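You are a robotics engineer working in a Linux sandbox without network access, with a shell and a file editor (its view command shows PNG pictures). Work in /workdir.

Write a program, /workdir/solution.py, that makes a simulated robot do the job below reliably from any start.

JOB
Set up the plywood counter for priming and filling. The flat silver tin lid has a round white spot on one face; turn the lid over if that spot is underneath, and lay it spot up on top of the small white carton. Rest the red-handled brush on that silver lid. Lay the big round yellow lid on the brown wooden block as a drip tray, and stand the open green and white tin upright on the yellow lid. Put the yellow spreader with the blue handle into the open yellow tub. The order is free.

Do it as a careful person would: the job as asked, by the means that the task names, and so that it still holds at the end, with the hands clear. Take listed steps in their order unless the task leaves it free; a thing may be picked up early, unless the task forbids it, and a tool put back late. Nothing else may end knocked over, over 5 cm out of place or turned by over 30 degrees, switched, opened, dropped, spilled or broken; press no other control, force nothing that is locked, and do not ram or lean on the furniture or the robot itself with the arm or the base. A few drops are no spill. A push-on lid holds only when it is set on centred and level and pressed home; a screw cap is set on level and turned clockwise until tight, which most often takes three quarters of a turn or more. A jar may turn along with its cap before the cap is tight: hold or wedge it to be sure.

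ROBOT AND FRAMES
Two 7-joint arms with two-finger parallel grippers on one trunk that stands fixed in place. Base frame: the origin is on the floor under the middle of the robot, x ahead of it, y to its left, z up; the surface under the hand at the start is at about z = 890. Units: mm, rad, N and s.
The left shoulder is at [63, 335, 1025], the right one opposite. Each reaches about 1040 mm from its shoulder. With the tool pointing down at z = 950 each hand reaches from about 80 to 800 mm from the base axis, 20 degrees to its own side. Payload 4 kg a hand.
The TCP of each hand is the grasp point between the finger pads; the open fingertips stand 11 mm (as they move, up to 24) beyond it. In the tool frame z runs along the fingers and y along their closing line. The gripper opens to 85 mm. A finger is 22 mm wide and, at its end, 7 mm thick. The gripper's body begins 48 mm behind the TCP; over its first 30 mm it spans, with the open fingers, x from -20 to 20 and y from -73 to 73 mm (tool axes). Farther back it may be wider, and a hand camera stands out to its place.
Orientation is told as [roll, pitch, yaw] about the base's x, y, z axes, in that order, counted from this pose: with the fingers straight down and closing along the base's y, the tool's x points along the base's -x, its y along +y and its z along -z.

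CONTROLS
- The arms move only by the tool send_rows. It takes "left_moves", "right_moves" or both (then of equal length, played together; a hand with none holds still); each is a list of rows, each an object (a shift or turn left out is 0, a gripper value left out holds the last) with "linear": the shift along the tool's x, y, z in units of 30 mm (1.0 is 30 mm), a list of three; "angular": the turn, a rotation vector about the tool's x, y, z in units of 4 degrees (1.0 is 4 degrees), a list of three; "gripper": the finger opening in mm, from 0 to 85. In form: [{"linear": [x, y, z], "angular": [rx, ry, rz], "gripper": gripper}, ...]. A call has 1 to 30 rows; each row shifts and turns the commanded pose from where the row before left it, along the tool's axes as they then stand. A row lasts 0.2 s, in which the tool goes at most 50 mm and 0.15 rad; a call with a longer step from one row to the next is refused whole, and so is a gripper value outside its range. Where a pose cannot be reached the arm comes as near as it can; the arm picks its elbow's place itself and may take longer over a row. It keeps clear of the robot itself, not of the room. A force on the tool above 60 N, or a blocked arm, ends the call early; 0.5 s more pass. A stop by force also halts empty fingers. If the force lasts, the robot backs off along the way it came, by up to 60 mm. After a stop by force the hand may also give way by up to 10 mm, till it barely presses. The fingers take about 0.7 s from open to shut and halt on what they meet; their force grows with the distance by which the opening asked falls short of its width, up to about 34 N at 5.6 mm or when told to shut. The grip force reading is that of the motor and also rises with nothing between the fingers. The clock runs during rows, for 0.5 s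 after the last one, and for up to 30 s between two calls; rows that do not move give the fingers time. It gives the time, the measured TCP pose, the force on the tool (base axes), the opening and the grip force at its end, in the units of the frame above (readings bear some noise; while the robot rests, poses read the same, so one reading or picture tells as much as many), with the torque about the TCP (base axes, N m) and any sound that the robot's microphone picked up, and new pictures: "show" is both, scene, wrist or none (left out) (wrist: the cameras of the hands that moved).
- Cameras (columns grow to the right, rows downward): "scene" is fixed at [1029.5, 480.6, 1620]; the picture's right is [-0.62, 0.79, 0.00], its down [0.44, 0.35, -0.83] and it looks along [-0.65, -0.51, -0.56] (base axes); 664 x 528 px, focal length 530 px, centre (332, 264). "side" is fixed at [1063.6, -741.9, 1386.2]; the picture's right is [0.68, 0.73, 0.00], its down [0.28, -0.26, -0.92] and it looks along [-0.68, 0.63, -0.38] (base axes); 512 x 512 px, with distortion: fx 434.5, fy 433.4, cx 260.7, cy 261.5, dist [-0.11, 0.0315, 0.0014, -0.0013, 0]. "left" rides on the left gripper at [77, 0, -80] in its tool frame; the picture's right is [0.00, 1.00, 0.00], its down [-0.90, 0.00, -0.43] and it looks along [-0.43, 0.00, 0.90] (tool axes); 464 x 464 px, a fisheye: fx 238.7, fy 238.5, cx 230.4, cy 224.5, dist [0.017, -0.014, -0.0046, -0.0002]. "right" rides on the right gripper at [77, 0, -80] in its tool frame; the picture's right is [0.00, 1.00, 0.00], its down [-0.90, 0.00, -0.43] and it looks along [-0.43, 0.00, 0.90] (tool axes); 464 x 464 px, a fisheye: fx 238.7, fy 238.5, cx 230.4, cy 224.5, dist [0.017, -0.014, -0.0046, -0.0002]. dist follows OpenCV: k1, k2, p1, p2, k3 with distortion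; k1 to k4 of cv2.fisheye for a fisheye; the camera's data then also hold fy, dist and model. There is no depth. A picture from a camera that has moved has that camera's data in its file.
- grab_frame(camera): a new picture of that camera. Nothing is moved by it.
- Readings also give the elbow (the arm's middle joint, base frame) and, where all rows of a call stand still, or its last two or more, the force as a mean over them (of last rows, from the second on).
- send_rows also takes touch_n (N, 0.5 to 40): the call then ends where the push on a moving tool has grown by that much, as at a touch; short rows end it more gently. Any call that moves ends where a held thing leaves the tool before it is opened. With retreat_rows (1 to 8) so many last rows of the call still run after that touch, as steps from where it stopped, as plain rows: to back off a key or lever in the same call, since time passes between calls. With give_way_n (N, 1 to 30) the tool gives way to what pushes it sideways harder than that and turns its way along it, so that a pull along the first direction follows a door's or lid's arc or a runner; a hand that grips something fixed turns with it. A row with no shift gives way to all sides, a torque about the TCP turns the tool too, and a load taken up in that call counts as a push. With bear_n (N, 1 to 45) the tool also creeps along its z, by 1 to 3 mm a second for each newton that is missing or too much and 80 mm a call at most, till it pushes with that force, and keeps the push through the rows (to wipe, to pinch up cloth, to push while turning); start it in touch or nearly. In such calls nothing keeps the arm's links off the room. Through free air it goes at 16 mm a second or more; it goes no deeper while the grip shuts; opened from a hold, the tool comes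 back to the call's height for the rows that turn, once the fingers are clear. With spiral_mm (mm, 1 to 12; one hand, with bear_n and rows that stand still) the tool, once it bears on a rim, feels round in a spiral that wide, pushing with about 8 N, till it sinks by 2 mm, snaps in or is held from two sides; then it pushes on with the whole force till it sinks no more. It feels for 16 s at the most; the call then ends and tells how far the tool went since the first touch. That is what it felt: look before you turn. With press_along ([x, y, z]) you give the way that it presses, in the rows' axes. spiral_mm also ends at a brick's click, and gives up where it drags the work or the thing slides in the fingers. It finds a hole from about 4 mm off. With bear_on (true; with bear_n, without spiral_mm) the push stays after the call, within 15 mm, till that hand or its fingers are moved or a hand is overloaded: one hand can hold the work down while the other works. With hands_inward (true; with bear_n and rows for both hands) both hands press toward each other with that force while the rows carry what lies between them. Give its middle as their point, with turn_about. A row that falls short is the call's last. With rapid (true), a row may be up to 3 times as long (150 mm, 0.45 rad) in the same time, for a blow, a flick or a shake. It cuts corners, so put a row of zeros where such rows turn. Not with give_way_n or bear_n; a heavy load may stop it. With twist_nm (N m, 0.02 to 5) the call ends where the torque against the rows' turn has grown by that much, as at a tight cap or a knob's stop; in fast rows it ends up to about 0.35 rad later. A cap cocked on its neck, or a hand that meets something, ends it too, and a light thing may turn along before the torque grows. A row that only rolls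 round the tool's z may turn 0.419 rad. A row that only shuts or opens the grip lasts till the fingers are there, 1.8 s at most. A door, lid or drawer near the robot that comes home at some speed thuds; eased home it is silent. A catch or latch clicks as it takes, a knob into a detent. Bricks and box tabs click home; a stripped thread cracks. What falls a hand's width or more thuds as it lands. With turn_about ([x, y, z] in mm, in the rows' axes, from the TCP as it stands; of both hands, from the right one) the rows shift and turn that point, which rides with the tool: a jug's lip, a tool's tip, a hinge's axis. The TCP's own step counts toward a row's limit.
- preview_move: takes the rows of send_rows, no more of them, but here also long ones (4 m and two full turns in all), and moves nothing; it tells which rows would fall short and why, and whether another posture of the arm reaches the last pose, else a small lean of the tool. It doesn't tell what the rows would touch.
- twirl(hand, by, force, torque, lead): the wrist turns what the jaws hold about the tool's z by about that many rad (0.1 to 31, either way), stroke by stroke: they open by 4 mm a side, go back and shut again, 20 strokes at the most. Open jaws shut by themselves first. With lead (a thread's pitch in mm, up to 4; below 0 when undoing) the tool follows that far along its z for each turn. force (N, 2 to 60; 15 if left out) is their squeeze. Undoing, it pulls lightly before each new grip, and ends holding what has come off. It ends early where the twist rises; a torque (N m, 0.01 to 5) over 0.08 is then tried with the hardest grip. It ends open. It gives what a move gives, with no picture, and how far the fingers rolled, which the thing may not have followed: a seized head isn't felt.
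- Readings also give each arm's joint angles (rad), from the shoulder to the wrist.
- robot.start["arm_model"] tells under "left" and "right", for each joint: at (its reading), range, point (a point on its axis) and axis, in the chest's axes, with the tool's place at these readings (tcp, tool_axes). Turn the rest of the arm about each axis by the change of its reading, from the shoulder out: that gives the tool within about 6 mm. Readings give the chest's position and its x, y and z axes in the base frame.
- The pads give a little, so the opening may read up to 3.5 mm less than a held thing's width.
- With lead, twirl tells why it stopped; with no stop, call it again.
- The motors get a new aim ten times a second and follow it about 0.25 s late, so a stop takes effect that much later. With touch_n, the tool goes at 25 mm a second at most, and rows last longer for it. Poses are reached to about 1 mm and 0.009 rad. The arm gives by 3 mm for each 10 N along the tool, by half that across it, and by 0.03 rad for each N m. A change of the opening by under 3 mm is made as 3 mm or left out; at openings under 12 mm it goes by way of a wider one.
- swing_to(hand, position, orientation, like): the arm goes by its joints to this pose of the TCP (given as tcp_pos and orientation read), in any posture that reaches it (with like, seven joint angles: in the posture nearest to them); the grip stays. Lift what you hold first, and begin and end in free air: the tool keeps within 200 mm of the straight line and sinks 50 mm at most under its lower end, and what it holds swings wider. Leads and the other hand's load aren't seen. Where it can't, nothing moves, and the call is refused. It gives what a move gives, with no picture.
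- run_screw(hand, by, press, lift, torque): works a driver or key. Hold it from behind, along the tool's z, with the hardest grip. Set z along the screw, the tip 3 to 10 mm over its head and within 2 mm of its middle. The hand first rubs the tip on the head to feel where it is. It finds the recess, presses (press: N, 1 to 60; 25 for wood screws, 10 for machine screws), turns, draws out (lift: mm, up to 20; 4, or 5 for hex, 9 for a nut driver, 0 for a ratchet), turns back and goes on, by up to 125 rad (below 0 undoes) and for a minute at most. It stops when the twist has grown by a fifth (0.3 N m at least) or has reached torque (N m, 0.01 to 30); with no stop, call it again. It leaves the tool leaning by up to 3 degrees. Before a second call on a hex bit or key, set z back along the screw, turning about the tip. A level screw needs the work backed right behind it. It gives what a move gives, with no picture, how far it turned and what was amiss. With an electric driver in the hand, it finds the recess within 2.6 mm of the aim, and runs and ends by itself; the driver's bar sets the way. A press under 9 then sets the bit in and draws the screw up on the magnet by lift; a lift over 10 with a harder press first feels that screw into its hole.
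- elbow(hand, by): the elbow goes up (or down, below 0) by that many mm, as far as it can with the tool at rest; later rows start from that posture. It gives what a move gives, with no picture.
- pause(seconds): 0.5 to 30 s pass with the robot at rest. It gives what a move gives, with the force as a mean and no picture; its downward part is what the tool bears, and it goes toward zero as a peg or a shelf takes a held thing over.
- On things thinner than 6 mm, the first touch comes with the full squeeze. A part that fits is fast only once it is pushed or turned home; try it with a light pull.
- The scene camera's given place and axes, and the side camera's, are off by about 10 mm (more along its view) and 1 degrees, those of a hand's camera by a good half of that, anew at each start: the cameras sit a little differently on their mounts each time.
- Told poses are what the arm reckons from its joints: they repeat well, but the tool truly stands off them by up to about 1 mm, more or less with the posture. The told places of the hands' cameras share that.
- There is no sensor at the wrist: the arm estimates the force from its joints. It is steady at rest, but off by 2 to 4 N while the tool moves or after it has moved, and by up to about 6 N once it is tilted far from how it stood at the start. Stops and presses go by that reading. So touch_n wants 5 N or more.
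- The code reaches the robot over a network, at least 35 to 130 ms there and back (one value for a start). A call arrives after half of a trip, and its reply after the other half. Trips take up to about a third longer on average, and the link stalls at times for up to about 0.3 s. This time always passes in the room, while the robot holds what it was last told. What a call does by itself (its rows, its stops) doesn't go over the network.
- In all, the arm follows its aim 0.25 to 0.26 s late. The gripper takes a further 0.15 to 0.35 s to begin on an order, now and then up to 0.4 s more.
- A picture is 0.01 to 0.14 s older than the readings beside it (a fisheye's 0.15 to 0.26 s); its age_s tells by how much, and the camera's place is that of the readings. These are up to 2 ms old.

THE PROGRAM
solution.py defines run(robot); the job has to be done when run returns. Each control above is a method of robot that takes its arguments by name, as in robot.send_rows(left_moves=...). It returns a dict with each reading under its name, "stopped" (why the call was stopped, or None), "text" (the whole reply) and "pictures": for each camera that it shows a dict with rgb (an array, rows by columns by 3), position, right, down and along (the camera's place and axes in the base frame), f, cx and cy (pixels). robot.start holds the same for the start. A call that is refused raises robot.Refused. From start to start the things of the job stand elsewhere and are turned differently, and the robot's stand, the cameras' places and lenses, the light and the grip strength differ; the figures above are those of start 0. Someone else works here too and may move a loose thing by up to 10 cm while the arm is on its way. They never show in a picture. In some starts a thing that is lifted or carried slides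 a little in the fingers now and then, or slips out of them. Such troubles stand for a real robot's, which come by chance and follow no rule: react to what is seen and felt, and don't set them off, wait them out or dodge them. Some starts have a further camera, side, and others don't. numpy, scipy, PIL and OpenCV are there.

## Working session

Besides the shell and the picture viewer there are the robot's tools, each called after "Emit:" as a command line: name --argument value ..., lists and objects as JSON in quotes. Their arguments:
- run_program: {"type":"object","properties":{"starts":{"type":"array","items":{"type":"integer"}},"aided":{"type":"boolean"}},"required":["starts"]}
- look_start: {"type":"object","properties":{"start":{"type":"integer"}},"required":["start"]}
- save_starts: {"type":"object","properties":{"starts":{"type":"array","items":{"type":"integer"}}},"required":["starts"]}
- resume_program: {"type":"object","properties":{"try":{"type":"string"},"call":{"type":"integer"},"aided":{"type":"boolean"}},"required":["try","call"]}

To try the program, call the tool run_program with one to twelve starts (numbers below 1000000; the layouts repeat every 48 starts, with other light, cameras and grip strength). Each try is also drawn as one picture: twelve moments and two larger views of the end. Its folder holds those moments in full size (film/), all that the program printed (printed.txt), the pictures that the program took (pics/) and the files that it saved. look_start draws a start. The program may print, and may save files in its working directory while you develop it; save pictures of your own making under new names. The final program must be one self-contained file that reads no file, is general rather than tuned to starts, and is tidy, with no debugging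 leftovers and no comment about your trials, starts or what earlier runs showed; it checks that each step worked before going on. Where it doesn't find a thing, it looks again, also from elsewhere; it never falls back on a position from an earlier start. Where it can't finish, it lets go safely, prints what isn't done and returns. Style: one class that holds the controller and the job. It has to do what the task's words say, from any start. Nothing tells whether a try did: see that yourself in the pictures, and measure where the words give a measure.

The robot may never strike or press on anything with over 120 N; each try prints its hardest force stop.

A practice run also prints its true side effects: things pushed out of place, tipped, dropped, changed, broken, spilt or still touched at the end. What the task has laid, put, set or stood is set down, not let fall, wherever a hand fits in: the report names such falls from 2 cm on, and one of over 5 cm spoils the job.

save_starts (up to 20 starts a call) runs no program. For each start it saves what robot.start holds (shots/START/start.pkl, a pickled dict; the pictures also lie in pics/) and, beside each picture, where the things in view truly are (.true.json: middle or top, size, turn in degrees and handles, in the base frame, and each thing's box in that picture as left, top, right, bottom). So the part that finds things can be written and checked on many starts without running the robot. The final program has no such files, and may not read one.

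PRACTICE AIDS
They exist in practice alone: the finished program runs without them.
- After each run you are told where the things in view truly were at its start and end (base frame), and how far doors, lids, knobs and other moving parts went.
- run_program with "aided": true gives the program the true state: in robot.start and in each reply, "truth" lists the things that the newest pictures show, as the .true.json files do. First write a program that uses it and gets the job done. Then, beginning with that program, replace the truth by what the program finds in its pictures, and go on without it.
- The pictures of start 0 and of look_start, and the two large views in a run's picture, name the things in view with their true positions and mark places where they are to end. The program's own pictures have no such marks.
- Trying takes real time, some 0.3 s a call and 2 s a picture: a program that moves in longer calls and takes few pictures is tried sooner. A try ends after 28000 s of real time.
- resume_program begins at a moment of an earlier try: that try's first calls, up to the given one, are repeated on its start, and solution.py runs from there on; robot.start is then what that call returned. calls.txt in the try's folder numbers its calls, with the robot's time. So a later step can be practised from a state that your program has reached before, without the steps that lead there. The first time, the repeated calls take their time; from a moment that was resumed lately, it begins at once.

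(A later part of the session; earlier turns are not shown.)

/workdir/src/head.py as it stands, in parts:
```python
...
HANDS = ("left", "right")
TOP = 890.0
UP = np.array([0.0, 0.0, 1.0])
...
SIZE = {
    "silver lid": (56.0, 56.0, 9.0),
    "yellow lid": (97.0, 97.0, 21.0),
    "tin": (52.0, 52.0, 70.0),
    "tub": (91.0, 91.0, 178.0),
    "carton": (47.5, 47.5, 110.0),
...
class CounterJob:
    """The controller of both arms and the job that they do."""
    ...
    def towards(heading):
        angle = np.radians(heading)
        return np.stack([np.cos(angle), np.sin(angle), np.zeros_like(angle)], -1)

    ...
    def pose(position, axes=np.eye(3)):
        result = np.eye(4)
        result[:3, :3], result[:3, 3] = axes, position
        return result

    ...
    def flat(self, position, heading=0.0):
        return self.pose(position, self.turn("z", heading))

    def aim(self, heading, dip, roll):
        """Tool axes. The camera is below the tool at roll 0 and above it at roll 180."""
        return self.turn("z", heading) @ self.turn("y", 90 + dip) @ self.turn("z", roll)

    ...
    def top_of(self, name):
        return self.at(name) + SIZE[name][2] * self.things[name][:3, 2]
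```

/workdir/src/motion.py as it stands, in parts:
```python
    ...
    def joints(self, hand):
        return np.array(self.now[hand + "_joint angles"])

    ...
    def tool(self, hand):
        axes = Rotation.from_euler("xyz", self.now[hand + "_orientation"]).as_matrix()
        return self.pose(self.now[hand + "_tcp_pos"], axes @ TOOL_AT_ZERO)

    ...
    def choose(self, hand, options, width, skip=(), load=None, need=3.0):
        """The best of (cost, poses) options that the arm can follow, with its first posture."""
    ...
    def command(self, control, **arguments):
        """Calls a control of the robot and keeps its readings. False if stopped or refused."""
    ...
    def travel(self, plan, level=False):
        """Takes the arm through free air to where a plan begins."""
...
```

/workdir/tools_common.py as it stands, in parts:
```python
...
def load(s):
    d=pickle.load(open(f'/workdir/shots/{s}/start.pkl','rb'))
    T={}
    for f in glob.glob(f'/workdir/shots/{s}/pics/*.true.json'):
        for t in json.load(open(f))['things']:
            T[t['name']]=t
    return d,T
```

```bash
cd /workdir && cat src/job_test.py && cat runs/008_start0/printed.txt | cut -c1-260 && ls runs/008_start0/pics && cat tools_common.py cam.py tile.py
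```

```text
NAMES={'primer tin lid':'silver lid','downlight box':'carton','filler tub lid':'yellow lid','oak worktop offcut':'block','primer tin':'tin','plastic spreader':'spreader','yellow filler tub':'tub','paint brush':'brush'}
class Dev(CounterJob):
    def command(self,control,**a):
        import time
        try: reply=getattr(self.robot,control)(**a)
        except self.robot.Refused as e:
            print('REFUSED',control,str(e)[:200]); return False
        self.now={**self.now,**reply}
        h=a.get('hand') or [k[:-6] for k in a if k.endswith('_moves')][0]; o=self.now
        print(f"{o['t']:.1f}",h,control,o[h+'_tcp_pos'],'F',o[h+'_contact_force'],'w',o[h+'_width'],'q',np.round(o[h+'_joint angles'],2).tolist(), 'dq %.2f'%np.abs(np.array(a['like'])-self.joints(h)).max() if 'like' in a else '',(o['stopped'] or '')[:70])
        return not reply['stopped']
    def truth(self,o=None):
        o=o or self.robot.grab_frame(camera='scene')
        print('truth',[(NAMES[t['name']],t['centre'],t['tilt']) for t in o['truth'] if NAMES.get(t['name']) in GOAL])
        for t in o['truth']:
            if t['name'] not in NAMES: continue
            n=NAMES[t['name']]; z=t['foot_top_z'][1]-SIZE[n][2]
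            self.things[n]=self.flat((*t['centre'][:2],max(z,TOP) if n!='brush' else TOP),t['yaw'])
def run(robot):
    j=Dev(robot); j.truth(robot.start); y=j.at('yellow lid').copy()
    j.counter=SimpleNamespace(frame=j.flat((y[0]-122,y[1]+475,TOP)),span=930)
    def park(h):
        s=1 if h=='left' else -1
        j.travel(j.choose(h,[(0,[j.pose((300,s*480,1230),j.aim(hd,80,r))]) for hd in (-30,0,30) for r in (0,90,180,270)],85))
    def drag(h,name,to):
        a=j.top_of(name); b=np.array([*to,a[2]])
        opts=[]
        for hd in range(0,360,30):
            A=j.aim(hd,90,180); p=j.on_corner(a+6*UP,A,0); q=j.on_corner(b+6*UP,A,0)
            opts.append((0,[j.shifted(p,60*UP),p,q,j.shifted(q,60*UP)]))
        pl=j.choose(h,opts,0,skip=[name]); j.jaws(h,0); j.travel(pl); j.move(h,pl.poses[1:2])
        j.move(h,[j.shifted(pl.poses[1],-12*UP)],step=4,touch_n=5)
        j.move(h,[j.shifted(j.tool(h),b-a)],step=10,bear_n=6); j.move(h,pl.poses[3:]); j.truth()
    def edge(h,name,depth,heads):
        R,_,H=SIZE[name]; c=j.at(name)+(H/2+1)*UP; opts=[]
        for hd in heads:
            for r in (90,270):
                g=j.pose(c-j.towards(hd)*(R-depth+j.tip(H)),j.aim(hd,0,r))
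                opts.append((abs(hd-np.mean(heads))/40,[j.shifted(g,-40*j.towards(hd)),g,j.shifted(g,25*UP)]))
        pl=j.choose(h,opts,45,skip=[name]); print('edge',pl.cost,pl.joints.round(2),opts[pl.index][0]); j.jaws(h,45); print(j.travel(pl))
        j.move(h,pl.poses[1:2],step=15); j.move(h,pl.poses[1:2]); j.jaws(h,0); robot.grab_frame(camera='side')
        j.held[h]=SimpleNamespace(name=name,hold=np.linalg.inv(j.tool(h))@j.flat(j.at(name)+UP,j.bearing(j.tool(h)[:3,2])),width=j.width(h))
        j.move(h,pl.poses[2:],step=15); j.truth(); robot.grab_frame(camera=h); robot.pause(seconds=10); j.truth()
    park('left')
    drag('right','yellow lid',(y[0]-122+50,y[1]-10)); edge('right','yellow lid',22,range(-30,31,10))
    h='right'; load=j.held[h]; opts=[]
    for hd in range(-60,61,10):
        f=j.towards(hd); ax=j.things['block'][:3,:3]
        off=0
        while j.distance(j.top_of('block')-10*UP+np.array([-f*(97-22+off)+s*np.cross(UP,f) for s in (-11,11)]),[j.thing_solid('block')]).min()<6: off+=2
        c=j.top_of('block')-off*f; F=j.flat(c,hd); inv=np.linalg.inv(load.hold)
        F1=F@j.flat((97,0,2))@j.pose((0,0,0),j.turn('y',8))@j.flat((-97,0,0)); T1=F1@inv
        A=j.turn('z',hd)@j.turn('y',28)@inv[:3,:3]; up=j.turn('z',hd)@j.turn('y',28)@UP
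        T2=j.pose(c-97*f-4*UP+25*up,A); T3=j.shifted(T2,-45*A[:,2])
        opts.append((off/30,[j.shifted(F@inv,70*UP),T1,T2,T3,j.shifted(T3,60*UP)]))
    pl=j.choose(h,opts,50,skip=['block']); print('place',pl.cost,pl.index,opts[pl.index][0]*30); print(j.travel(pl)); j.truth()
    j.move(h,pl.poses[1:2],step=10); j.truth(); j.jaws(h,50); j.held[h]=None; j.move(h,pl.poses[2:3],step=8); j.truth(); j.move(h,pl.poses[3:],step=15); j.truth()
    park('right')
    drag('left','silver lid',(500,173)); drag('left','silver lid',(520,y[1]+475-22)); edge('left','silver lid',22,range(-110,-49,10))
    h='left'; load=j.held[h]; opts=[]
    for k in range(4):
        hd=j.heading('carton')+90*k; f=j.towards(hd); F=j.flat(j.top_of('carton')-18*f+2.5*UP,hd)@j.pose((0,0,9),j.turn('x',180)); T=F@np.linalg.inv(load.hold)
        opts.append((0,[j.shifted(T,50*UP),T,j.shifted(T,-45*f),j.shifted(T,-45*f+60*UP)]))
    pl=j.choose(h,opts,40,skip=['carton']); print('place',pl.cost,pl.index); print(j.travel(pl)); j.truth()
    j.move(h,pl.poses[1:2],step=10); j.jaws(h,40); j.held[h]=None; j.move(h,pl.poses[2:],step=15); j.truth()
    c=j.top_of('silver lid')
    j.jaws(h,85); j.travel(j.choose(h,[(0,[j.pose(c+120*UP-j.aim(hd,72,180)@[45,0,0],j.aim(hd,72,180))]) for hd in range(0,360,30)],85)); robot.grab_frame(camera=h)
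truth [('silver lid', [360.0, 173.0, 894.0], 180), ('yellow lid', [310.0, -100.0, 906.0], 0), ('tin', [628.0, 254.0, 925.0], 0), ('spreader', [673.0, -356.0, 898.0], 0), ('brush', [282.0, -430.0, 896.0], 1)]
3.3 left swing_to [332.0, 438.0, 1239.1] F [-0.9, -1.1, -0.4] w 85.2 q [0.03, -0.14, 0.3, 1.37, 0.08, 1.75, 1.64] dq 0.02 
4.6 left swing_to [299.8, 479.9, 1229.5] F [-0.3, -0.1, -0.1] w 85.2 q [-0.06, -0.19, 0.37, 1.44, 0.09, 1.71, 1.5] dq 0.01 
6.7 right send_rows [337.4, -165.9, 1259.9] F [0.2, 0.1, -0.6] w 0.0 q [0.47, 0.08, -0.07, 1.08, 0.0, 1.98, 2.61]  
9.8 right swing_to [309.7, -100.3, 999.9] F [1.1, 0.7, -0.5] w 0.0 q [0.12, 0.19, -0.73, 1.86, 0.14, 1.15, 2.24] dq 0.00 
11.0 right send_rows [310.0, -99.9, 940.3] F [0.5, 1.0, 0.1] w 0.0 q [0.17, 0.28, -0.71, 1.98, 0.22, 0.96, 2.16]  
12.3 right send_rows [310.6, -99.7, 935.5] F [0.4, 0.5, 0.5] w 0.0 q [0.17, 0.29, -0.7, 1.99, 0.23, 0.94, 2.15]  stopped in row 4 (right hand): the force on the tool changed by as muc
14.4 right send_rows [240.1, -109.4, 935.2] F [1.1, 0.3, 5.2] w 0.0 q [0.19, 0.15, -0.77, 2.14, 0.14, 0.89, 2.1]  
15.6 right send_rows [236.2, -110.2, 998.1] F [-1.9, 0.5, -0.4] w 0.0 q [0.12, 0.03, -0.77, 2.01, 0.02, 1.12, 2.24]  
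truth [('silver lid', [360.0, 173.0, 894.0], 180), ('yellow lid', [239.0, -110.0, 907.0], 0), ('tin', [628.0, 254.0, 925.0], 0), ('spreader', [673.0, -356.0, 898.0], 0), ('brush', [282.0, -430.0, 896.0], 1)]
edge 3.10625438806537 [-0.02 -1.47 -2.11  2.11  0.11  1.07  2.56] 0.0
17.1 right send_rows [236.3, -110.5, 998.0] F [-1.8, 0.5, -0.5] w 45.2 q [0.12, 0.03, -0.77, 2.01, 0.02, 1.12, 2.24]  
18.1 right swing_to [180.8, -108.6, 998.7] F [0.6, 0.9, 0.9] w 45.2 q [0.19, -0.03, -0.84, 2.04, -0.02, 1.16, 2.27] dq 0.03 
19.6 right swing_to [136.9, -138.6, 1002.9] F [-0.7, 0.0, -0.7] w 45.2 q [0.42, -0.32, -0.96, 2.2, 0.12, 1.11, 2.47] dq 0.01 
20.6 right swing_to [120.5, -133.4, 1007.6] F [-1.9, 0.4, -0.5] w 45.2 q [0.42, -0.39, -1.05, 2.2, 0.12, 1.11, 2.48] dq 0.01 
22.2 right swing_to [73.8, -127.6, 1004.9] F [-2.2, 0.3, -0.9] w 45.2 q [0.4, -0.57, -1.37, 2.2, 0.14, 1.12, 2.47] dq 0.07 
23.3 right swing_to [55.2, -129.7, 994.4] F [-0.5, 0.8, 0.8] w 45.2 q [0.37, -0.7, -1.51, 2.2, 0.12, 1.12, 2.51] dq 0.05 
25.6 right swing_to [71.4, -117.5, 918.0] F [0.3, 1.0, 1.5] w 45.2 q [0.08, -1.31, -2.07, 2.13, 0.13, 1.09, 2.54] dq 0.05 
26.5 right swing_to [79.3, -116.5, 910.9] F [-0.4, 1.3, 0.6] w 45.2 q [0.04, -1.36, -2.1, 2.13, 0.13, 1.09, 2.53] dq 0.04 
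27.5 right swing_to [100.7, -110.0, 901.8] F [0.4, 0.2, 1.2] w 45.2 q [-0.04, -1.44, -2.14, 2.11, 0.14, 1.07, 2.51] dq 0.05 
True
28.6 right send_rows [140.4, -110.5, 901.0] F [-0.8, 0.7, 0.9] w 45.2 q [-0.09, -1.48, -2.13, 2.2, 0.16, 0.92, 2.48]  
29.4 right send_rows [140.8, -109.8, 902.2] F [-0.7, 0.5, 1.0] w 45.2 q [-0.1, -1.47, -2.13, 2.2, 0.17, 0.92, 2.49]  
30.7 right send_rows [140.4, -109.4, 902.2] F [-0.1, 0.3, 2.7] w 20.4 q [-0.1, -1.48, -2.13, 2.19, 0.17, 0.92, 2.49]  
31.7 right send_rows [141.4, -110.2, 925.6] F [-0.3, 0.7, 0.6] w 20.0 q [-0.08, -1.43, -2.07, 2.23, 0.2, 0.92, 2.52]  
truth [('silver lid', [360.0, 173.0, 894.0], 180), ('yellow lid', [239.0, -111.0, 924.0], 5), ('tin', [628.0, 254.0, 925.0], 0), ('spreader', [673.0, -356.0, 898.0], 0), ('brush', [282.0, -430.0, 896.0], 1)]
truth [('silver lid', [360.0, 173.0, 894.0], 180), ('yellow lid', [239.0, -111.0, 923.0], 5), ('tin', [628.0, 254.0, 925.0], 0), ('spreader', [673.0, -356.0, 898.0], 0), ('brush', [282.0, -430.0, 896.0], 1)]
place 4.273134536019882 4 32.0
44.4 right swing_to [156.2, -141.1, 1063.6] F [-1.4, 1.6, -0.7] w 20.0 q [-0.03, -1.13, -1.78, 2.3, 0.49, 1.08, 2.53] dq 0.01 
45.3 right swing_to [150.7, -144.1, 1079.7] F [-0.8, 2.3, -0.6] w 20.0 q [0.02, -1.1, -1.76, 2.3, 0.52, 1.12, 2.54] dq 0.03 
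48.4 right swing_to [275.3, -128.0, 1175.7] F [-2.9, 0.6, 0.2] w 20.0 q [0.69, -0.27, -0.89, 2.13, 0.94, 1.35, 2.34] dq 0.02 
49.5 right swing_to [310.9, -116.6, 1158.4] F [-2.1, 1.0, 0.2] w 20.0 q [0.75, -0.13, -0.77, 2.1, 1.0, 1.37, 2.29] dq 0.00 
52.8 right swing_to [455.3, -11.9, 1003.4] F [-1.1, 1.8, 0.0] w 20.0 q [1.3, 0.85, -0.03, 1.87, 1.45, 1.6, 1.96] dq 0.00 
53.6 right swing_to [456.1, -2.7, 998.0] F [-0.4, 0.9, 1.7] w 20.0 q [1.32, 0.9, -0.02, 1.86, 1.48, 1.63, 1.95] dq 0.02 
True
truth [('silver lid', [360.0, 173.0, 894.0], 180), ('yellow lid', [548.0, -36.0, 996.0], 4), ('tin', [628.0, 254.0, 925.0], 0), ('spreader', [673.0, -356.0, 898.0], 0), ('brush', [282.0, -430.0, 896.0], 1)]
55.2 right send_rows [459.8, -4.4, 959.9] F [-1.7, 1.0, 5.3] w 20.0 q [1.28, 0.9, -0.06, 1.87, 1.46, 1.54, 1.93]  
truth [('silver lid', [360.0, 173.0, 894.0], 180), ('yellow lid', [551.0, -38.0, 948.0], 10), ('tin', [628.0, 254.0, 925.0], 0), ('spreader', [673.0, -356.0, 898.0], 0), ('brush', [282.0, -430.0, 896.0], 1)]
57.1 right send_rows [459.9, -4.5, 960.0] F [-1.1, 0.6, 1.7] w 49.7 q [1.28, 0.9, -0.06, 1.87, 1.46, 1.54, 1.93]  
60.4 right send_rows [467.7, -7.3, 932.3] F [-2.1, 0.9, 0.7] w 49.7 q [1.08, 0.72, -0.19, 1.85, 1.34, 1.26, 2.2]  
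truth [('silver lid', [360.0, 173.0, 894.0], 180), ('yellow lid', [548.0, -38.0, 928.0], 4), ('tin', [628.0, 254.0, 925.0], 0), ('spreader', [673.0, -356.0, 898.0], 0), ('brush', [282.0, -430.0, 896.0], 1)]
62.8 right send_rows [431.7, 5.1, 1016.7] F [-2.3, 0.2, 0.0] w 49.7 q [1.14, 0.57, -0.24, 1.8, 1.24, 1.4, 2.35]  
truth [('silver lid', [360.0, 173.0, 894.0], 180), ('yellow lid', [546.0, -38.0, 928.0], 4), ('tin', [628.0, 254.0, 925.0], 0), ('spreader', [673.0, -356.0, 898.0], 0), ('brush', [282.0, -430.0, 896.0], 1)]
63.9 right swing_to [449.2, -22.0, 1035.2] F [-1.7, 0.6, -0.5] w 49.7 q [1.1, 0.53, -0.22, 1.78, 1.2, 1.4, 2.31] dq 0.00 
65.4 right swing_to [494.6, -179.9, 1106.0] F [-0.7, 1.8, 0.5] w 49.7 q [0.85, 0.33, -0.09, 1.71, 1.0, 1.43, 2.09] dq 0.01 
66.3 right swing_to [493.7, -210.6, 1114.0] F [-1.6, 0.1, 0.5] w 49.7 q [0.8, 0.3, -0.06, 1.69, 0.94, 1.44, 2.05] dq 0.01 
68.9 right swing_to [358.4, -451.3, 1187.6] F [-1.1, 0.4, -0.7] w 49.7 q [0.28, -0.06, 0.34, 1.51, 0.33, 1.64, 1.64] dq 0.10 
70.0 right swing_to [322.9, -471.2, 1211.6] F [-0.7, 0.3, 0.0] w 49.7 q [0.04, -0.14, 0.32, 1.47, 0.19, 1.68, 1.55] dq 0.02 
71.0 right swing_to [300.1, -480.2, 1230.1] F [-0.5, 0.2, -2.0] w 49.7 q [-0.06, -0.19, 0.37, 1.44, 0.08, 1.71, 1.49] dq 0.01 
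73.1 left send_rows [300.0, 479.7, 1229.7] F [-0.5, -1.4, -0.3] w 0.0 q [-0.06, -0.19, 0.37, 1.44, 0.09, 1.71, 1.5]  
74.0 left swing_to [328.7, 458.8, 1218.5] F [-2.8, 1.0, -0.2] w 0.0 q [-0.02, -0.16, 0.35, 1.46, 0.05, 1.66, 1.53] dq 0.01 
76.3 left swing_to [391.4, 207.7, 1032.0] F [-1.1, 0.8, -1.2] w 0.0 q [0.31, 0.1, -0.02, 1.81, -0.02, 1.18, 1.63] dq 0.10 
77.3 left swing_to [368.5, 161.3, 993.8] F [-1.2, 1.6, 0.7] w 0.0 q [0.46, 0.14, -0.0, 1.88, -0.04, 1.09, 1.66] dq 0.03 
78.2 left swing_to [359.6, 173.4, 988.0] F [-0.5, -0.9, -0.1] w 0.0 q [0.48, 0.14, -0.0, 1.91, 0.0, 1.09, 1.61] dq 0.01 
79.3 left send_rows [359.6, 172.5, 927.8] F [-1.7, 0.3, -0.5] w 0.0 q [0.47, 0.23, -0.01, 2.02, 0.01, 0.9, 1.61]  
80.6 left send_rows [360.4, 172.7, 922.2] F [-1.9, 0.8, 0.2] w 0.0 q [0.47, 0.24, -0.02, 2.03, 0.01, 0.87, 1.61]  stopped in row 3 (left hand): the force on the tool changed by as much
84.2 left send_rows [500.7, 172.9, 922.2] F [-4.3, 0.7, 6.0] w 0.0 q [0.33, 0.49, -0.0, 1.62, -0.0, 1.02, 1.76]  
85.3 left send_rows [500.1, 172.7, 985.9] F [-1.5, 0.1, -0.5] w 0.0 q [0.33, 0.42, -0.01, 1.52, 0.01, 1.2, 1.75]  
truth [('silver lid', [498.0, 174.0, 894.0], 180), ('yellow lid', [546.0, -38.0, 928.0], 4), ('tin', [628.0, 254.0, 925.0], 0), ('spreader', [673.0, -356.0, 898.0], 0), ('brush', [282.0, -430.0, 896.0], 1)]
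86.2 left send_rows [500.0, 172.5, 985.2] F [-1.4, 0.0, -0.5] w 0.0 q [0.33, 0.43, -0.01, 1.52, 0.01, 1.2, 1.75]  
87.0 left send_rows [498.4, 174.7, 988.5] F [-0.4, 0.1, -0.9] w 0.0 q [0.33, 0.42, -0.01, 1.52, 0.01, 1.21, 1.75]  
88.2 left send_rows [497.8, 173.8, 928.0] F [-0.9, -1.0, 0.1] w 0.0 q [0.32, 0.48, -0.02, 1.62, 0.01, 1.04, 1.75]  
89.4 left send_rows [497.3, 174.0, 922.3] F [-0.6, 1.4, 1.5] w 0.0 q [0.32, 0.49, -0.02, 1.64, 0.02, 1.02, 1.74]  stopped in row 3 (left hand): the force on the tool changed by as much
93.7 left send_rows [520.0, 350.6, 922.4] F [-1.4, -3.6, 4.2] w 0.0 q [-0.06, 0.48, -0.02, 1.66, 0.0, 1.0, 2.14]  
94.9 left send_rows [520.2, 354.2, 984.6] F [-2.7, 0.4, -0.8] w 0.0 q [-0.07, 0.41, -0.02, 1.54, 0.01, 1.19, 2.14]  
truth [('silver lid', [521.0, 349.0, 894.0], 180), ('yellow lid', [546.0, -38.0, 928.0], 4), ('tin', [628.0, 254.0, 925.0], 0), ('spreader', [673.0, -356.0, 898.0], 0), ('brush', [282.0, -430.0, 896.0], 1)]
edge 2.186757257120525 [-1.19  1.42 -0.77  1.29 -0.49  1.54  0.7 ] 0.0
96.3 left send_rows [519.7, 354.0, 984.7] F [-1.8, 0.9, -0.1] w 44.9 q [-0.07, 0.41, -0.02, 1.54, 0.01, 1.19, 2.14]  
97.6 left swing_to [541.5, 423.8, 1012.3] F [-2.6, -0.2, -0.7] w 44.9 q [-0.21, 0.39, -0.11, 1.48, 0.16, 1.17, 2.24] dq 0.01 
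98.5 left swing_to [540.8, 437.3, 1004.6] F [-2.0, -0.5, -0.6] w 45.2 q [-0.24, 0.42, -0.1, 1.47, 0.14, 1.18, 2.23] dq 0.02 
100.4 left swing_to [513.9, 459.5, 906.8] F [-1.6, 0.8, 0.3] w 44.9 q [-0.57, 0.71, -0.31, 1.38, -0.01, 1.31, 1.82] dq 0.01 
102.9 left swing_to [489.7, 465.7, 855.5] F [0.1, 3.5, -1.2] w 44.9 q [-1.01, 1.14, -0.56, 1.26, -0.28, 1.49, 1.2] dq 0.01 
104.0 left swing_to [491.1, 465.7, 858.2] F [-0.5, 2.6, -4.0] w 45.2 q [-1.06, 1.2, -0.6, 1.25, -0.33, 1.51, 1.1] dq 0.01 
105.1 left swing_to [493.5, 467.0, 868.1] F [-0.1, 1.8, -3.5] w 44.9 q [-1.13, 1.3, -0.65, 1.24, -0.4, 1.55, 0.95] dq 0.01 
106.4 left swing_to [499.3, 466.5, 886.7] F [0.6, 4.3, -2.8] w 44.9 q [-1.2, 1.4, -0.72, 1.25, -0.49, 1.58, 0.75] dq 0.01 
107.3 left swing_to [503.6, 444.8, 895.7] F [0.0, 3.7, -3.3] w 44.9 q [-1.19, 1.41, -0.75, 1.29, -0.5, 1.55, 0.7] dq 0.01 
True
108.5 left send_rows [511.9, 406.1, 895.2] F [0.5, 4.1, -2.9] w 44.9 q [-1.16, 1.4, -0.77, 1.38, -0.52, 1.44, 0.73]  
109.3 left send_rows [510.7, 405.4, 895.5] F [2.1, 3.9, -3.8] w 44.9 q [-1.17, 1.4, -0.77, 1.4, -0.52, 1.44, 0.74]  
110.7 left send_rows [510.8, 405.4, 895.3] F [2.0, 3.8, -3.4] w 9.2 q [-1.16, 1.4, -0.77, 1.4, -0.52, 1.44, 0.74]  
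111.7 left send_rows [510.3, 405.5, 920.7] F [2.8, 1.7, -5.8] w 9.2 q [-1.17, 1.36, -0.78, 1.41, -0.55, 1.45, 0.71]  
truth [('silver lid', [520.0, 349.0, 921.0], 180), ('yellow lid', [546.0, -38.0, 928.0], 4), ('tin', [628.0, 254.0, 925.0], 0), ('spreader', [673.0, -356.0, 898.0], 0), ('brush', [282.0, -430.0, 896.0], 1)]
truth [('silver lid', [520.0, 349.0, 921.0], 180), ('yellow lid', [546.0, -38.0, 928.0], 4), ('tin', [628.0, 254.0, 925.0], 0), ('spreader', [673.0, -356.0, 898.0], 0), ('brush', [282.0, -430.0, 896.0], 1)]
place 2.2242445000616278 3
123.9 left swing_to [493.4, 388.1, 945.3] F [2.3, 3.2, -5.3] w 9.2 q [-1.19, 1.39, -0.88, 1.44, -0.5, 1.48, 0.92] dq 0.02 
126.6 left swing_to [420.1, 357.6, 1027.6] F [2.8, 2.9, -6.1] w 9.2 q [-1.29, 1.53, -1.26, 1.57, -0.3, 1.51, 1.6] dq 0.01 
127.9 left swing_to [396.1, 356.7, 1046.9] F [2.8, 3.3, -5.3] w 9.2 q [-1.32, 1.57, -1.38, 1.6, -0.24, 1.52, 1.8] dq 0.02 
129.1 left swing_to [378.7, 357.8, 1058.7] F [2.6, 4.1, -4.1] w 9.2 q [-1.34, 1.6, -1.46, 1.63, -0.19, 1.53, 1.95] dq 0.01 
131.1 left swing_to [355.6, 360.5, 1070.2] F [2.4, 5.3, -7.1] w 9.2 q [-1.35, 1.46, -1.34, 1.66, -0.29, 1.6, 2.38] dq 0.25 
133.8 left swing_to [311.8, 378.0, 1057.1] F [2.1, 3.9, -4.6] w 9.2 q [-1.52, 1.59, -1.66, 1.75, 0.01, 1.54, 3.06] dq 0.33 
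True
truth [('silver lid', [305.0, 322.0, 1057.0], 0), ('yellow lid', [546.0, -38.0, 928.0], 4), ('tin', [628.0, 254.0, 925.0], 0), ('spreader', [673.0, -356.0, 898.0], 0), ('brush', [282.0, -430.0, 896.0], 1)]
135.6 left send_rows [310.9, 377.1, 1007.4] F [2.3, 4.1, -3.6] w 9.2 q [-1.52, 1.78, -1.72, 1.76, 0.18, 1.55, 2.96]  
137.0 left send_rows [310.8, 377.2, 1007.4] F [2.0, 3.6, -3.5] w 39.6 q [-1.52, 1.78, -1.72, 1.76, 0.18, 1.55, 2.96]  
139.3 left send_rows [320.6, 422.9, 1067.2] F [1.5, 3.7, -5.7] w 39.6 q [-1.47, 1.75, -1.92, 1.6, 0.14, 1.69, 2.8]  
truth [('silver lid', [305.0, 321.0, 1004.0], 0), ('yellow lid', [546.0, -38.0, 928.0], 4), ('tin', [628.0, 254.0, 925.0], 0), ('spreader', [673.0, -356.0, 898.0], 0), ('brush', [282.0, -430.0, 896.0], 1)]
140.9 left send_rows [320.5, 423.0, 1067.0] F [1.5, 3.8, -5.5] w 85.2 q [-1.47, 1.75, -1.92, 1.6, 0.14, 1.69, 2.8]  
145.1 left swing_to [303.9, 365.1, 1118.4] F [-2.1, 1.2, 0.4] w 85.2 q [-1.93, 0.43, -1.91, 1.74, 0.05, 1.54, 1.63] dq 0.01 
146.2 left swing_to [304.9, 363.9, 1114.8] F [-1.3, 1.8, -0.7] w 85.2 q [-1.91, 0.42, -1.92, 1.74, 0.08, 1.54, 1.53] dq 0.04 
000_left.json
000_left.png
000_right.json
000_right.png
000_scene.json
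000_scene.png
000_side.json
000_side.png
011_scene.json
011_scene.png
026_side.json
026_side.png
028_scene.json
028_scene.png
029_right.json
029_right.png
032_scene.json
032_scene.png
041_scene.json
041_scene.png
043_scene.json
043_scene.png
047_scene.json
047_scene.png
049_scene.json
049_scene.png
069_scene.json
069_scene.png
077_scene.json
077_scene.png
092_side.json
092_side.png
094_scene.json
094_scene.png
095_left.json
095_left.png
098_scene.json
098_scene.png
106_scene.json
106_scene.png
110_scene.json
110_scene.png
114_left.json
114_left.png
import pickle, json, glob, os, numpy as np
def starts():
    return sorted(int(os.path.basename(p)) for p in glob.glob('/workdir/shots/*'))
def load(s):
    d=pickle.load(open(f'/workdir/shots/{s}/start.pkl','rb'))
    T={}
    for f in glob.glob(f'/workdir/shots/{s}/pics/*.true.json'):
        for t in json.load(open(f))['things']:
            T[t['name']]=t
    return d,T
import numpy as np, cv2, json
def loadpic(f):
    c=json.load(open(f[:-4]+'.json')); c={k:(np.array(v) if isinstance(v,list) else v) for k,v in c.items()}
    c['rgb']=cv2.imread(f)[...,::-1].copy(); return c
def project(c,P):
    Q=(np.asarray(P,float)-c['position'])@np.array([c['right'],c['down'],c['along']]).T
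    x,y,z=Q[...,0],Q[...,1],Q[...,2]
    if c.get('model')=='fisheye':
        r=np.hypot(x,y)+1e-9; t=np.arctan2(r,z); k=c['dist']; t2=t*t
        s=t*(1+t2*(k[0]+t2*(k[1]+t2*(k[2]+t2*k[3]))))/r; s=np.where(t<1.2,s,1e3); u,v=x*s,y*s
    else:
        u,v=x/z,y/z
        if 'dist' in c:
            k=c['dist']; r2=u*u+v*v; g=1+r2*(k[0]+r2*(k[1]+r2*k[4]))
            u,v=u*g+2*k[2]*u*v+k[3]*(r2+2*u*u),v*g+k[2]*(r2+2*v*v)+2*k[3]*u*v
    return np.stack([c['cx']+c['f']*u,c['cy']+c.get('fy',c['f'])*v],-1)
def ortho(c,z,xr=(-200,1300),yr=(-750,750),res=2.,grid=True):
    xs=np.arange(xr[1],xr[0],-res); ys=np.arange(yr[1],yr[0],-res)
    X,Y=np.meshgrid(xs,ys,indexing='ij'); uv=project(c,np.stack([X,Y,np.full_like(X,z)],-1)).astype(np.float32)
    im=cv2.remap(c['rgb'],uv[...,0],uv[...,1],cv2.INTER_LINEAR)
    if grid:
        for x in range(int(np.ceil(xr[0]/100))*100,xr[1],100):
            r=min(len(xs)-1,int((xr[1]-x)/res)); im[r,::3]=(0,255,0); cv2.putText(im,str(x),(2,r),0,0.35,(255,0,0),1)
        for y in range(int(np.ceil(yr[0]/100))*100,yr[1],100):
            q=min(len(ys)-1,int((yr[1]-y)/res)); im[::3,q]=(0,255,0); cv2.putText(im,str(y),(q,10),0,0.35,(255,0,0),1)
    return im
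import sys, cv2, numpy as np, os
out=sys.argv[1]; cols=int(sys.argv[2]); h=int(sys.argv[3]); fs=sys.argv[4:]
ims=[]
for f in fs:
    im=cv2.imread(f); im=cv2.resize(im,(int(im.shape[1]*h/im.shape[0]),h),interpolation=cv2.INTER_CUBIC if h>im.shape[0] else cv2.INTER_AREA)
    cv2.putText(im,os.path.basename(f)[:-4],(5,15),0,0.5,(0,255,0),1); ims.append(im)
rows=[np.hstack(ims[i:i+cols]) for i in range(0,len(ims),cols)]
w=max(r.shape[1] for r in rows)
cv2.imwrite(out,np.vstack([np.pad(r,((0,0),(0,w-r.shape[1]),(0,0))) for r in rows]))
```

```bash
cd /workdir && P=runs/008_start0/pics && python tile.py v/a.png 3 464 $P/114_left.png $P/029_right.png $P/095_left.png $P/000_left.png $P/000_right.png $P/049_scene.png; ls runs/008_start0 runs/008_start0/film
```

```text
runs/008_start0:
calls.txt
film
film.png
pics
printed.txt
solution.py

runs/008_start0/film:
00_0s.png
01_16s.png
02_32s.png
03_42s.png
04_54s.png
05_60s.png
06_74s.png
07_85s.png
08_100s.png
09_112s.png
10_129s.png
11_146s.png
```

View /workdir/v/a.png

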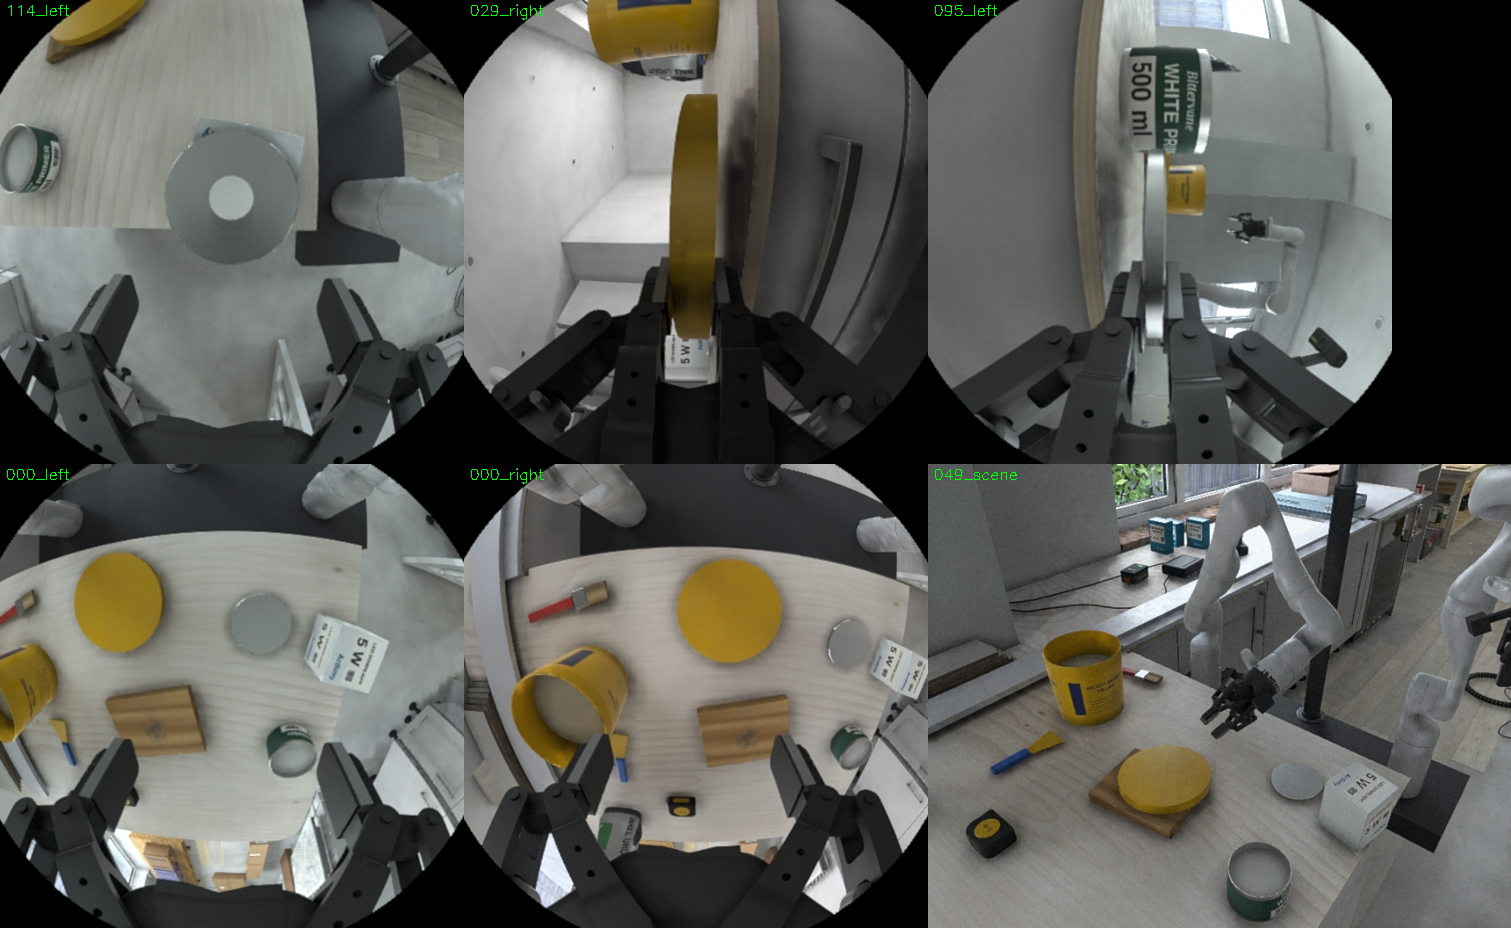

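```bash
cd /workdir && P=runs/008_start0/pics && python tile.py v/a.png 4 330 $P/000_scene.png $P/011_scene.png $P/028_scene.png $P/032_scene.png $P/041_scene.png $P/043_scene.png $P/047_scene.png $P/049_scene.png; python - <<'E'
import json,glob
from tools_common import *
d,T=load(0)
for k,v in T.items(): print(k,v)
print(d.keys()); print({k:(v if k!='rgb' else v.shape) for k,v in d['pictures']['left'].items()})
E
```

```text
primer tin lid {'name': 'primer tin lid', 'centre': [360.0, 173.0, 894.0], 'size': [112.0, 112.0, 9.0], 'yaw': -12.0, 'tilt': 180, 'foot_top_z': [890.0, 899.0], 'box': [230, 129, 293, 190]}
downlight box {'name': 'downlight box', 'centre': [390.0, 318.0, 945.0], 'size': [95.0, 95.0, 110.0], 'yaw': -12.0, 'tilt': 0, 'foot_top_z': [890.0, 1000.0], 'box': [301, 149, 391, 230]}
filler tub lid {'name': 'filler tub lid', 'centre': [310.0, -100.0, 906.0], 'size': [194.0, 194.0, 9.0], 'yaw': -90.0, 'tilt': 0, 'foot_top_z': [902.0, 911.0], 'box': [67, 80, 170, 192]}
oak worktop offcut {'name': 'oak worktop offcut', 'centre': [579.0, -48.0, 903.0], 'size': [200.0, 160.0, 27.0], 'yaw': 100.0, 'tilt': 0, 'foot_top_z': [890.0, 917.0], 'box': [105, 221, 208, 296]}
primer tin {'name': 'primer tin', 'centre': [628.0, 254.0, 925.0], 'size': [104.0, 104.0, 70.0], 'yaw': -137.0, 'tilt': 0, 'foot_top_z': [890.0, 960.0], 'box': [265, 258, 320, 316]}
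plastic spreader {'name': 'plastic spreader', 'centre': [673.0, -356.0, 898.0], 'size': [165.0, 64.0, 16.0], 'yaw': 177.0, 'tilt': 0, 'foot_top_z': [890.0, 906.0], 'box': [49, 255, 77, 303]}
yellow filler tub {'name': 'yellow filler tub', 'centre': [457.0, -387.0, 979.0], 'size': [186.0, 181.0, 178.0], 'yaw': -75.0, 'tilt': 0, 'foot_top_z': [890.0, 1068.0], 'box': [-29, 176, 62, 290]}
paint brush {'name': 'paint brush', 'centre': [282.0, -430.0, 896.0], 'size': [205.0, 38.0, 14.0], 'yaw': 101.0, 'tilt': 1, 'foot_top_z': [887.0, 906.0], 'box': [-6, 122, 40, 164]}
dict_keys(['stopped', 'text', 't', 'left_tcp_pos', 'left_orientation', 'left_contact_force', 'left_moment', 'left_width', 'left_finger_force', 'left_joint angles', 'left_elbow', 'right_tcp_pos', 'right_orientation', 'right_contact_force', 'right_moment', 'right_width', 'right_finger_force', 'right_joint angles', 'right_elbow', 'chest position', 'chest axes', 'pictures', 'arm_model'])
{'position': array([ 278.2,  123.8, 1339.8]), 'right': array([8.e-04, 1.e+00, 9.e-04]), 'down': array([ 0.9039, -0.0011,  0.4277]), 'along': array([ 4.277e-01,  4.000e-04, -9.039e-01]), 'f': 238.7, 'cx': 230.4, 'cy': 224.5, 'fy': 238.5, 'dist': array([ 0.017 , -0.014 , -0.0046, -0.0002]), 'model': 'fisheye', 'age_s': 0.208, 'rgb': (464, 464, 3)}
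```

View /workdir/v/a.png

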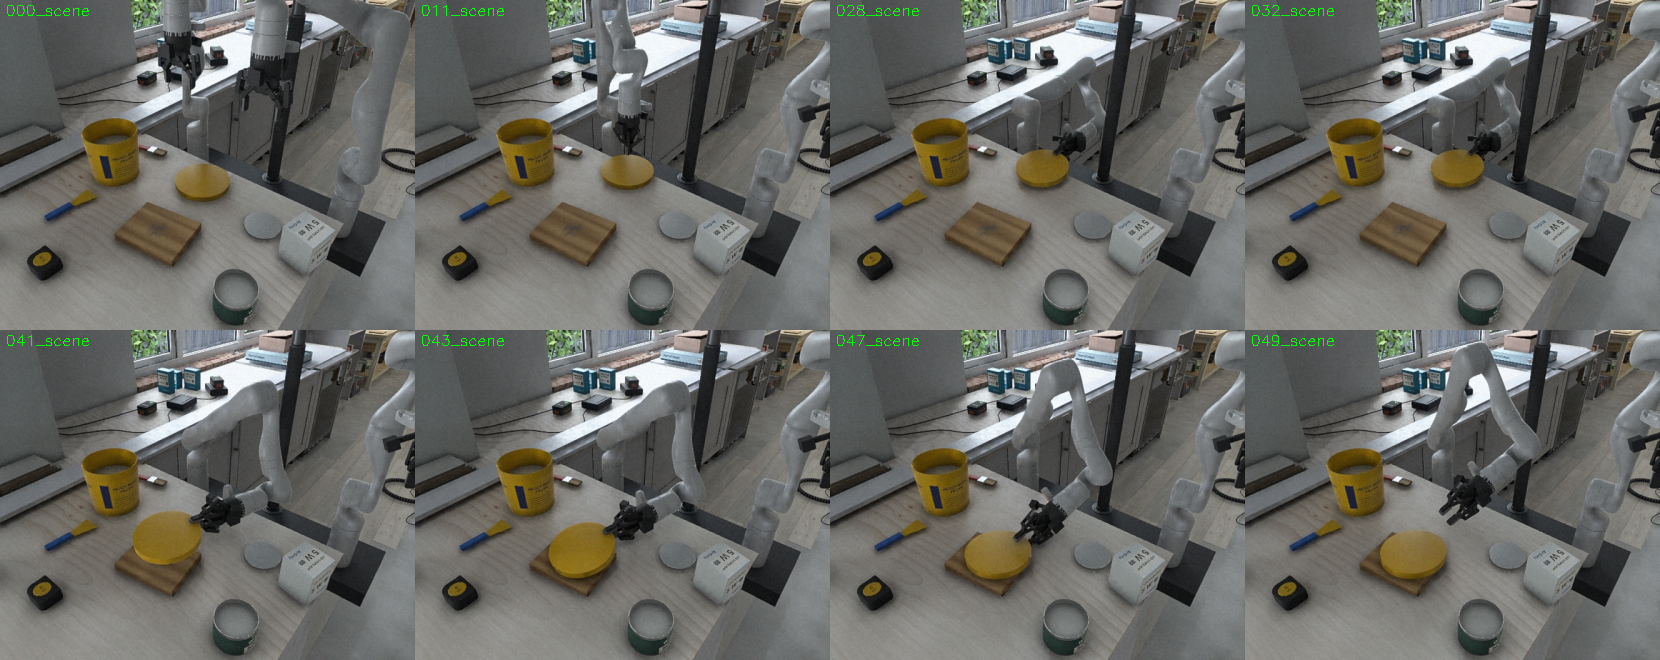

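```bash
cd /workdir && P=runs/008_start0/pics && python tile.py v/a.png 3 400 $P/069_scene.png $P/077_scene.png $P/094_scene.png $P/098_scene.png $P/106_scene.png $P/110_scene.png; sed -n 48,80p runs/008_start0/calls.txt | cut -c1-150
```

```text
48 73.1 s send_rows
49 74.0 s swing_to
50 76.3 s swing_to
51 77.3 s swing_to
52 78.2 s swing_to
53 79.3 s send_rows
54 80.6 s send_rows
55 84.2 s send_rows
56 85.3 s send_rows
57 85.4 s grab_frame
58 86.2 s send_rows
59 87.0 s send_rows
60 88.2 s send_rows
61 89.4 s send_rows
62 93.7 s send_rows
63 94.9 s send_rows
64 94.9 s grab_frame
65 96.3 s send_rows
66 97.6 s swing_to
67 98.5 s swing_to
68 100.4 s swing_to
69 102.9 s swing_to
70 104.0 s swing_to
71 105.1 s swing_to
72 106.4 s swing_to
73 107.3 s swing_to
74 108.5 s send_rows
75 109.3 s send_rows
76 110.7 s send_rows
77 110.7 s grab_frame
78 111.7 s send_rows
79 111.8 s grab_frame
80 111.8 s grab_frame
```

View /workdir/v/a.png

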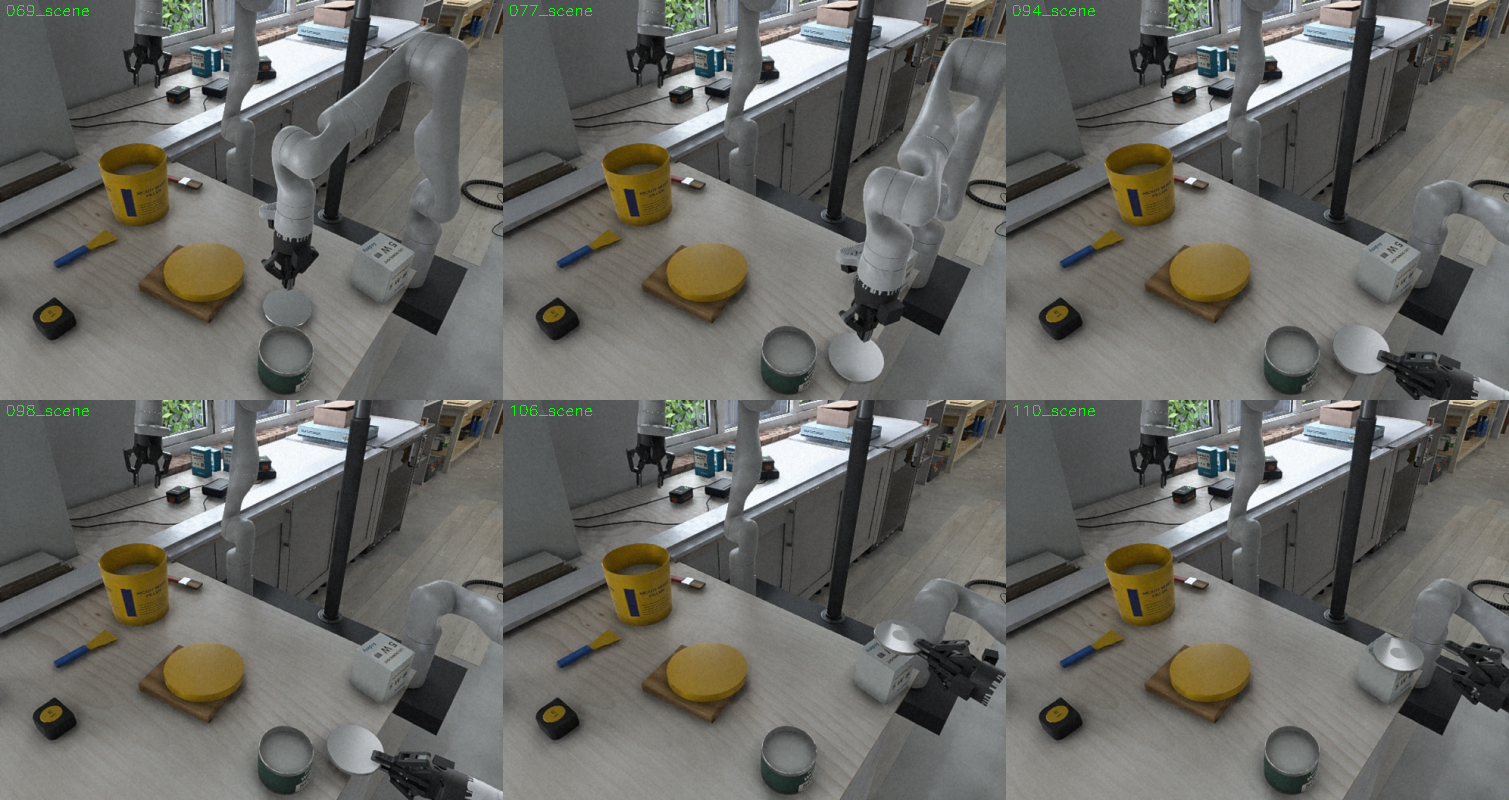

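```bash
cd /workdir && cat > src/collect.py <<'E'

import pickle
NAMES={'primer tin lid':'silver lid','downlight box':'carton','filler tub lid':'yellow lid','oak worktop offcut':'block','primer tin':'tin','plastic spreader':'spreader','yellow filler tub':'tub','paint brush':'brush'}
def run(robot):
    j=CounterJob(robot); rec=[]
    def snap(cam,tag):
        o=robot.grab_frame(camera=cam)
        rec.append(dict(tag=tag,camera=cam,pic=o['pictures'][cam],now={k:v for k,v in j.now.items() if k not in('pictures','truth','text')},truth=o.get('truth')))
    def go(h,poses):
        pl=j.choose(h,[(0,[p]) for p in poses],85)
        ok=pl is not None and j.travel(pl)
        j.command('pause',seconds=0.5)
        print(h,ok,pl and round(pl.cost,2),j.tool(h)[:3,3],j.joints(h).round(2),j.now['t']); return ok
    for cam in robot.start['pictures']:
        rec.append(dict(tag='start',camera=cam,pic=robot.start['pictures'][cam],now={k:v for k,v in j.now.items() if k not in('pictures','truth','text')},truth=robot.start['truth']))
    for h,s in (('left',1),('right',-1)):
        for pos,ax in (((350,130,1260),(0,90,0)),((480,200,1240),(-90,72,180)),((620,230,1240),(0,68,180)),((330,400,1240),(-50,60,180))):
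            go(h,[j.pose((pos[0],s*pos[1],pos[2]),j.aim(s*ax[0],ax[1],ax[2]))]); snap(h,'survey')
    for cam in robot.start['pictures']:
        if cam not in HANDS: snap(cam,'survey')
    T={NAMES[t['name']]:t for r in rec for t in r['truth'] if t['name'] in NAMES}
    y=T['yellow lid']['centre']
    for n,t in T.items(): j.things[n]=j.flat((*t['centre'][:2],max(TOP,t['foot_top_z'][1]-SIZE[n][2])),t['yaw'])
    j.counter=SimpleNamespace(frame=j.flat((y[0]-122,y[1]+475,TOP)),span=930)
    for n,h in (('silver lid','left'),('tin','left'),('brush','right'),('spreader','right'),('tub','right')):
        if n not in T or T[n]['centre'][2]<800: continue
        c=j.top_of(n)
        if go(h,[j.pose(c+150*UP-j.aim(hd,d,180)@[45,0,0]-(72-d)*3*j.towards(hd),j.aim(hd,d,180)) for hd in range(0,360,30) for d in (72,55)]): snap(h,n)
        if n=='tin': go(h,[j.pose((330,400,1240),j.aim(-50,60,180))])
    pickle.dump(rec,open('rec.pkl','wb'))
E
cat src/head.py <(echo) src/motion.py src/collect.py > solution.py
```

```text
(no output)
```

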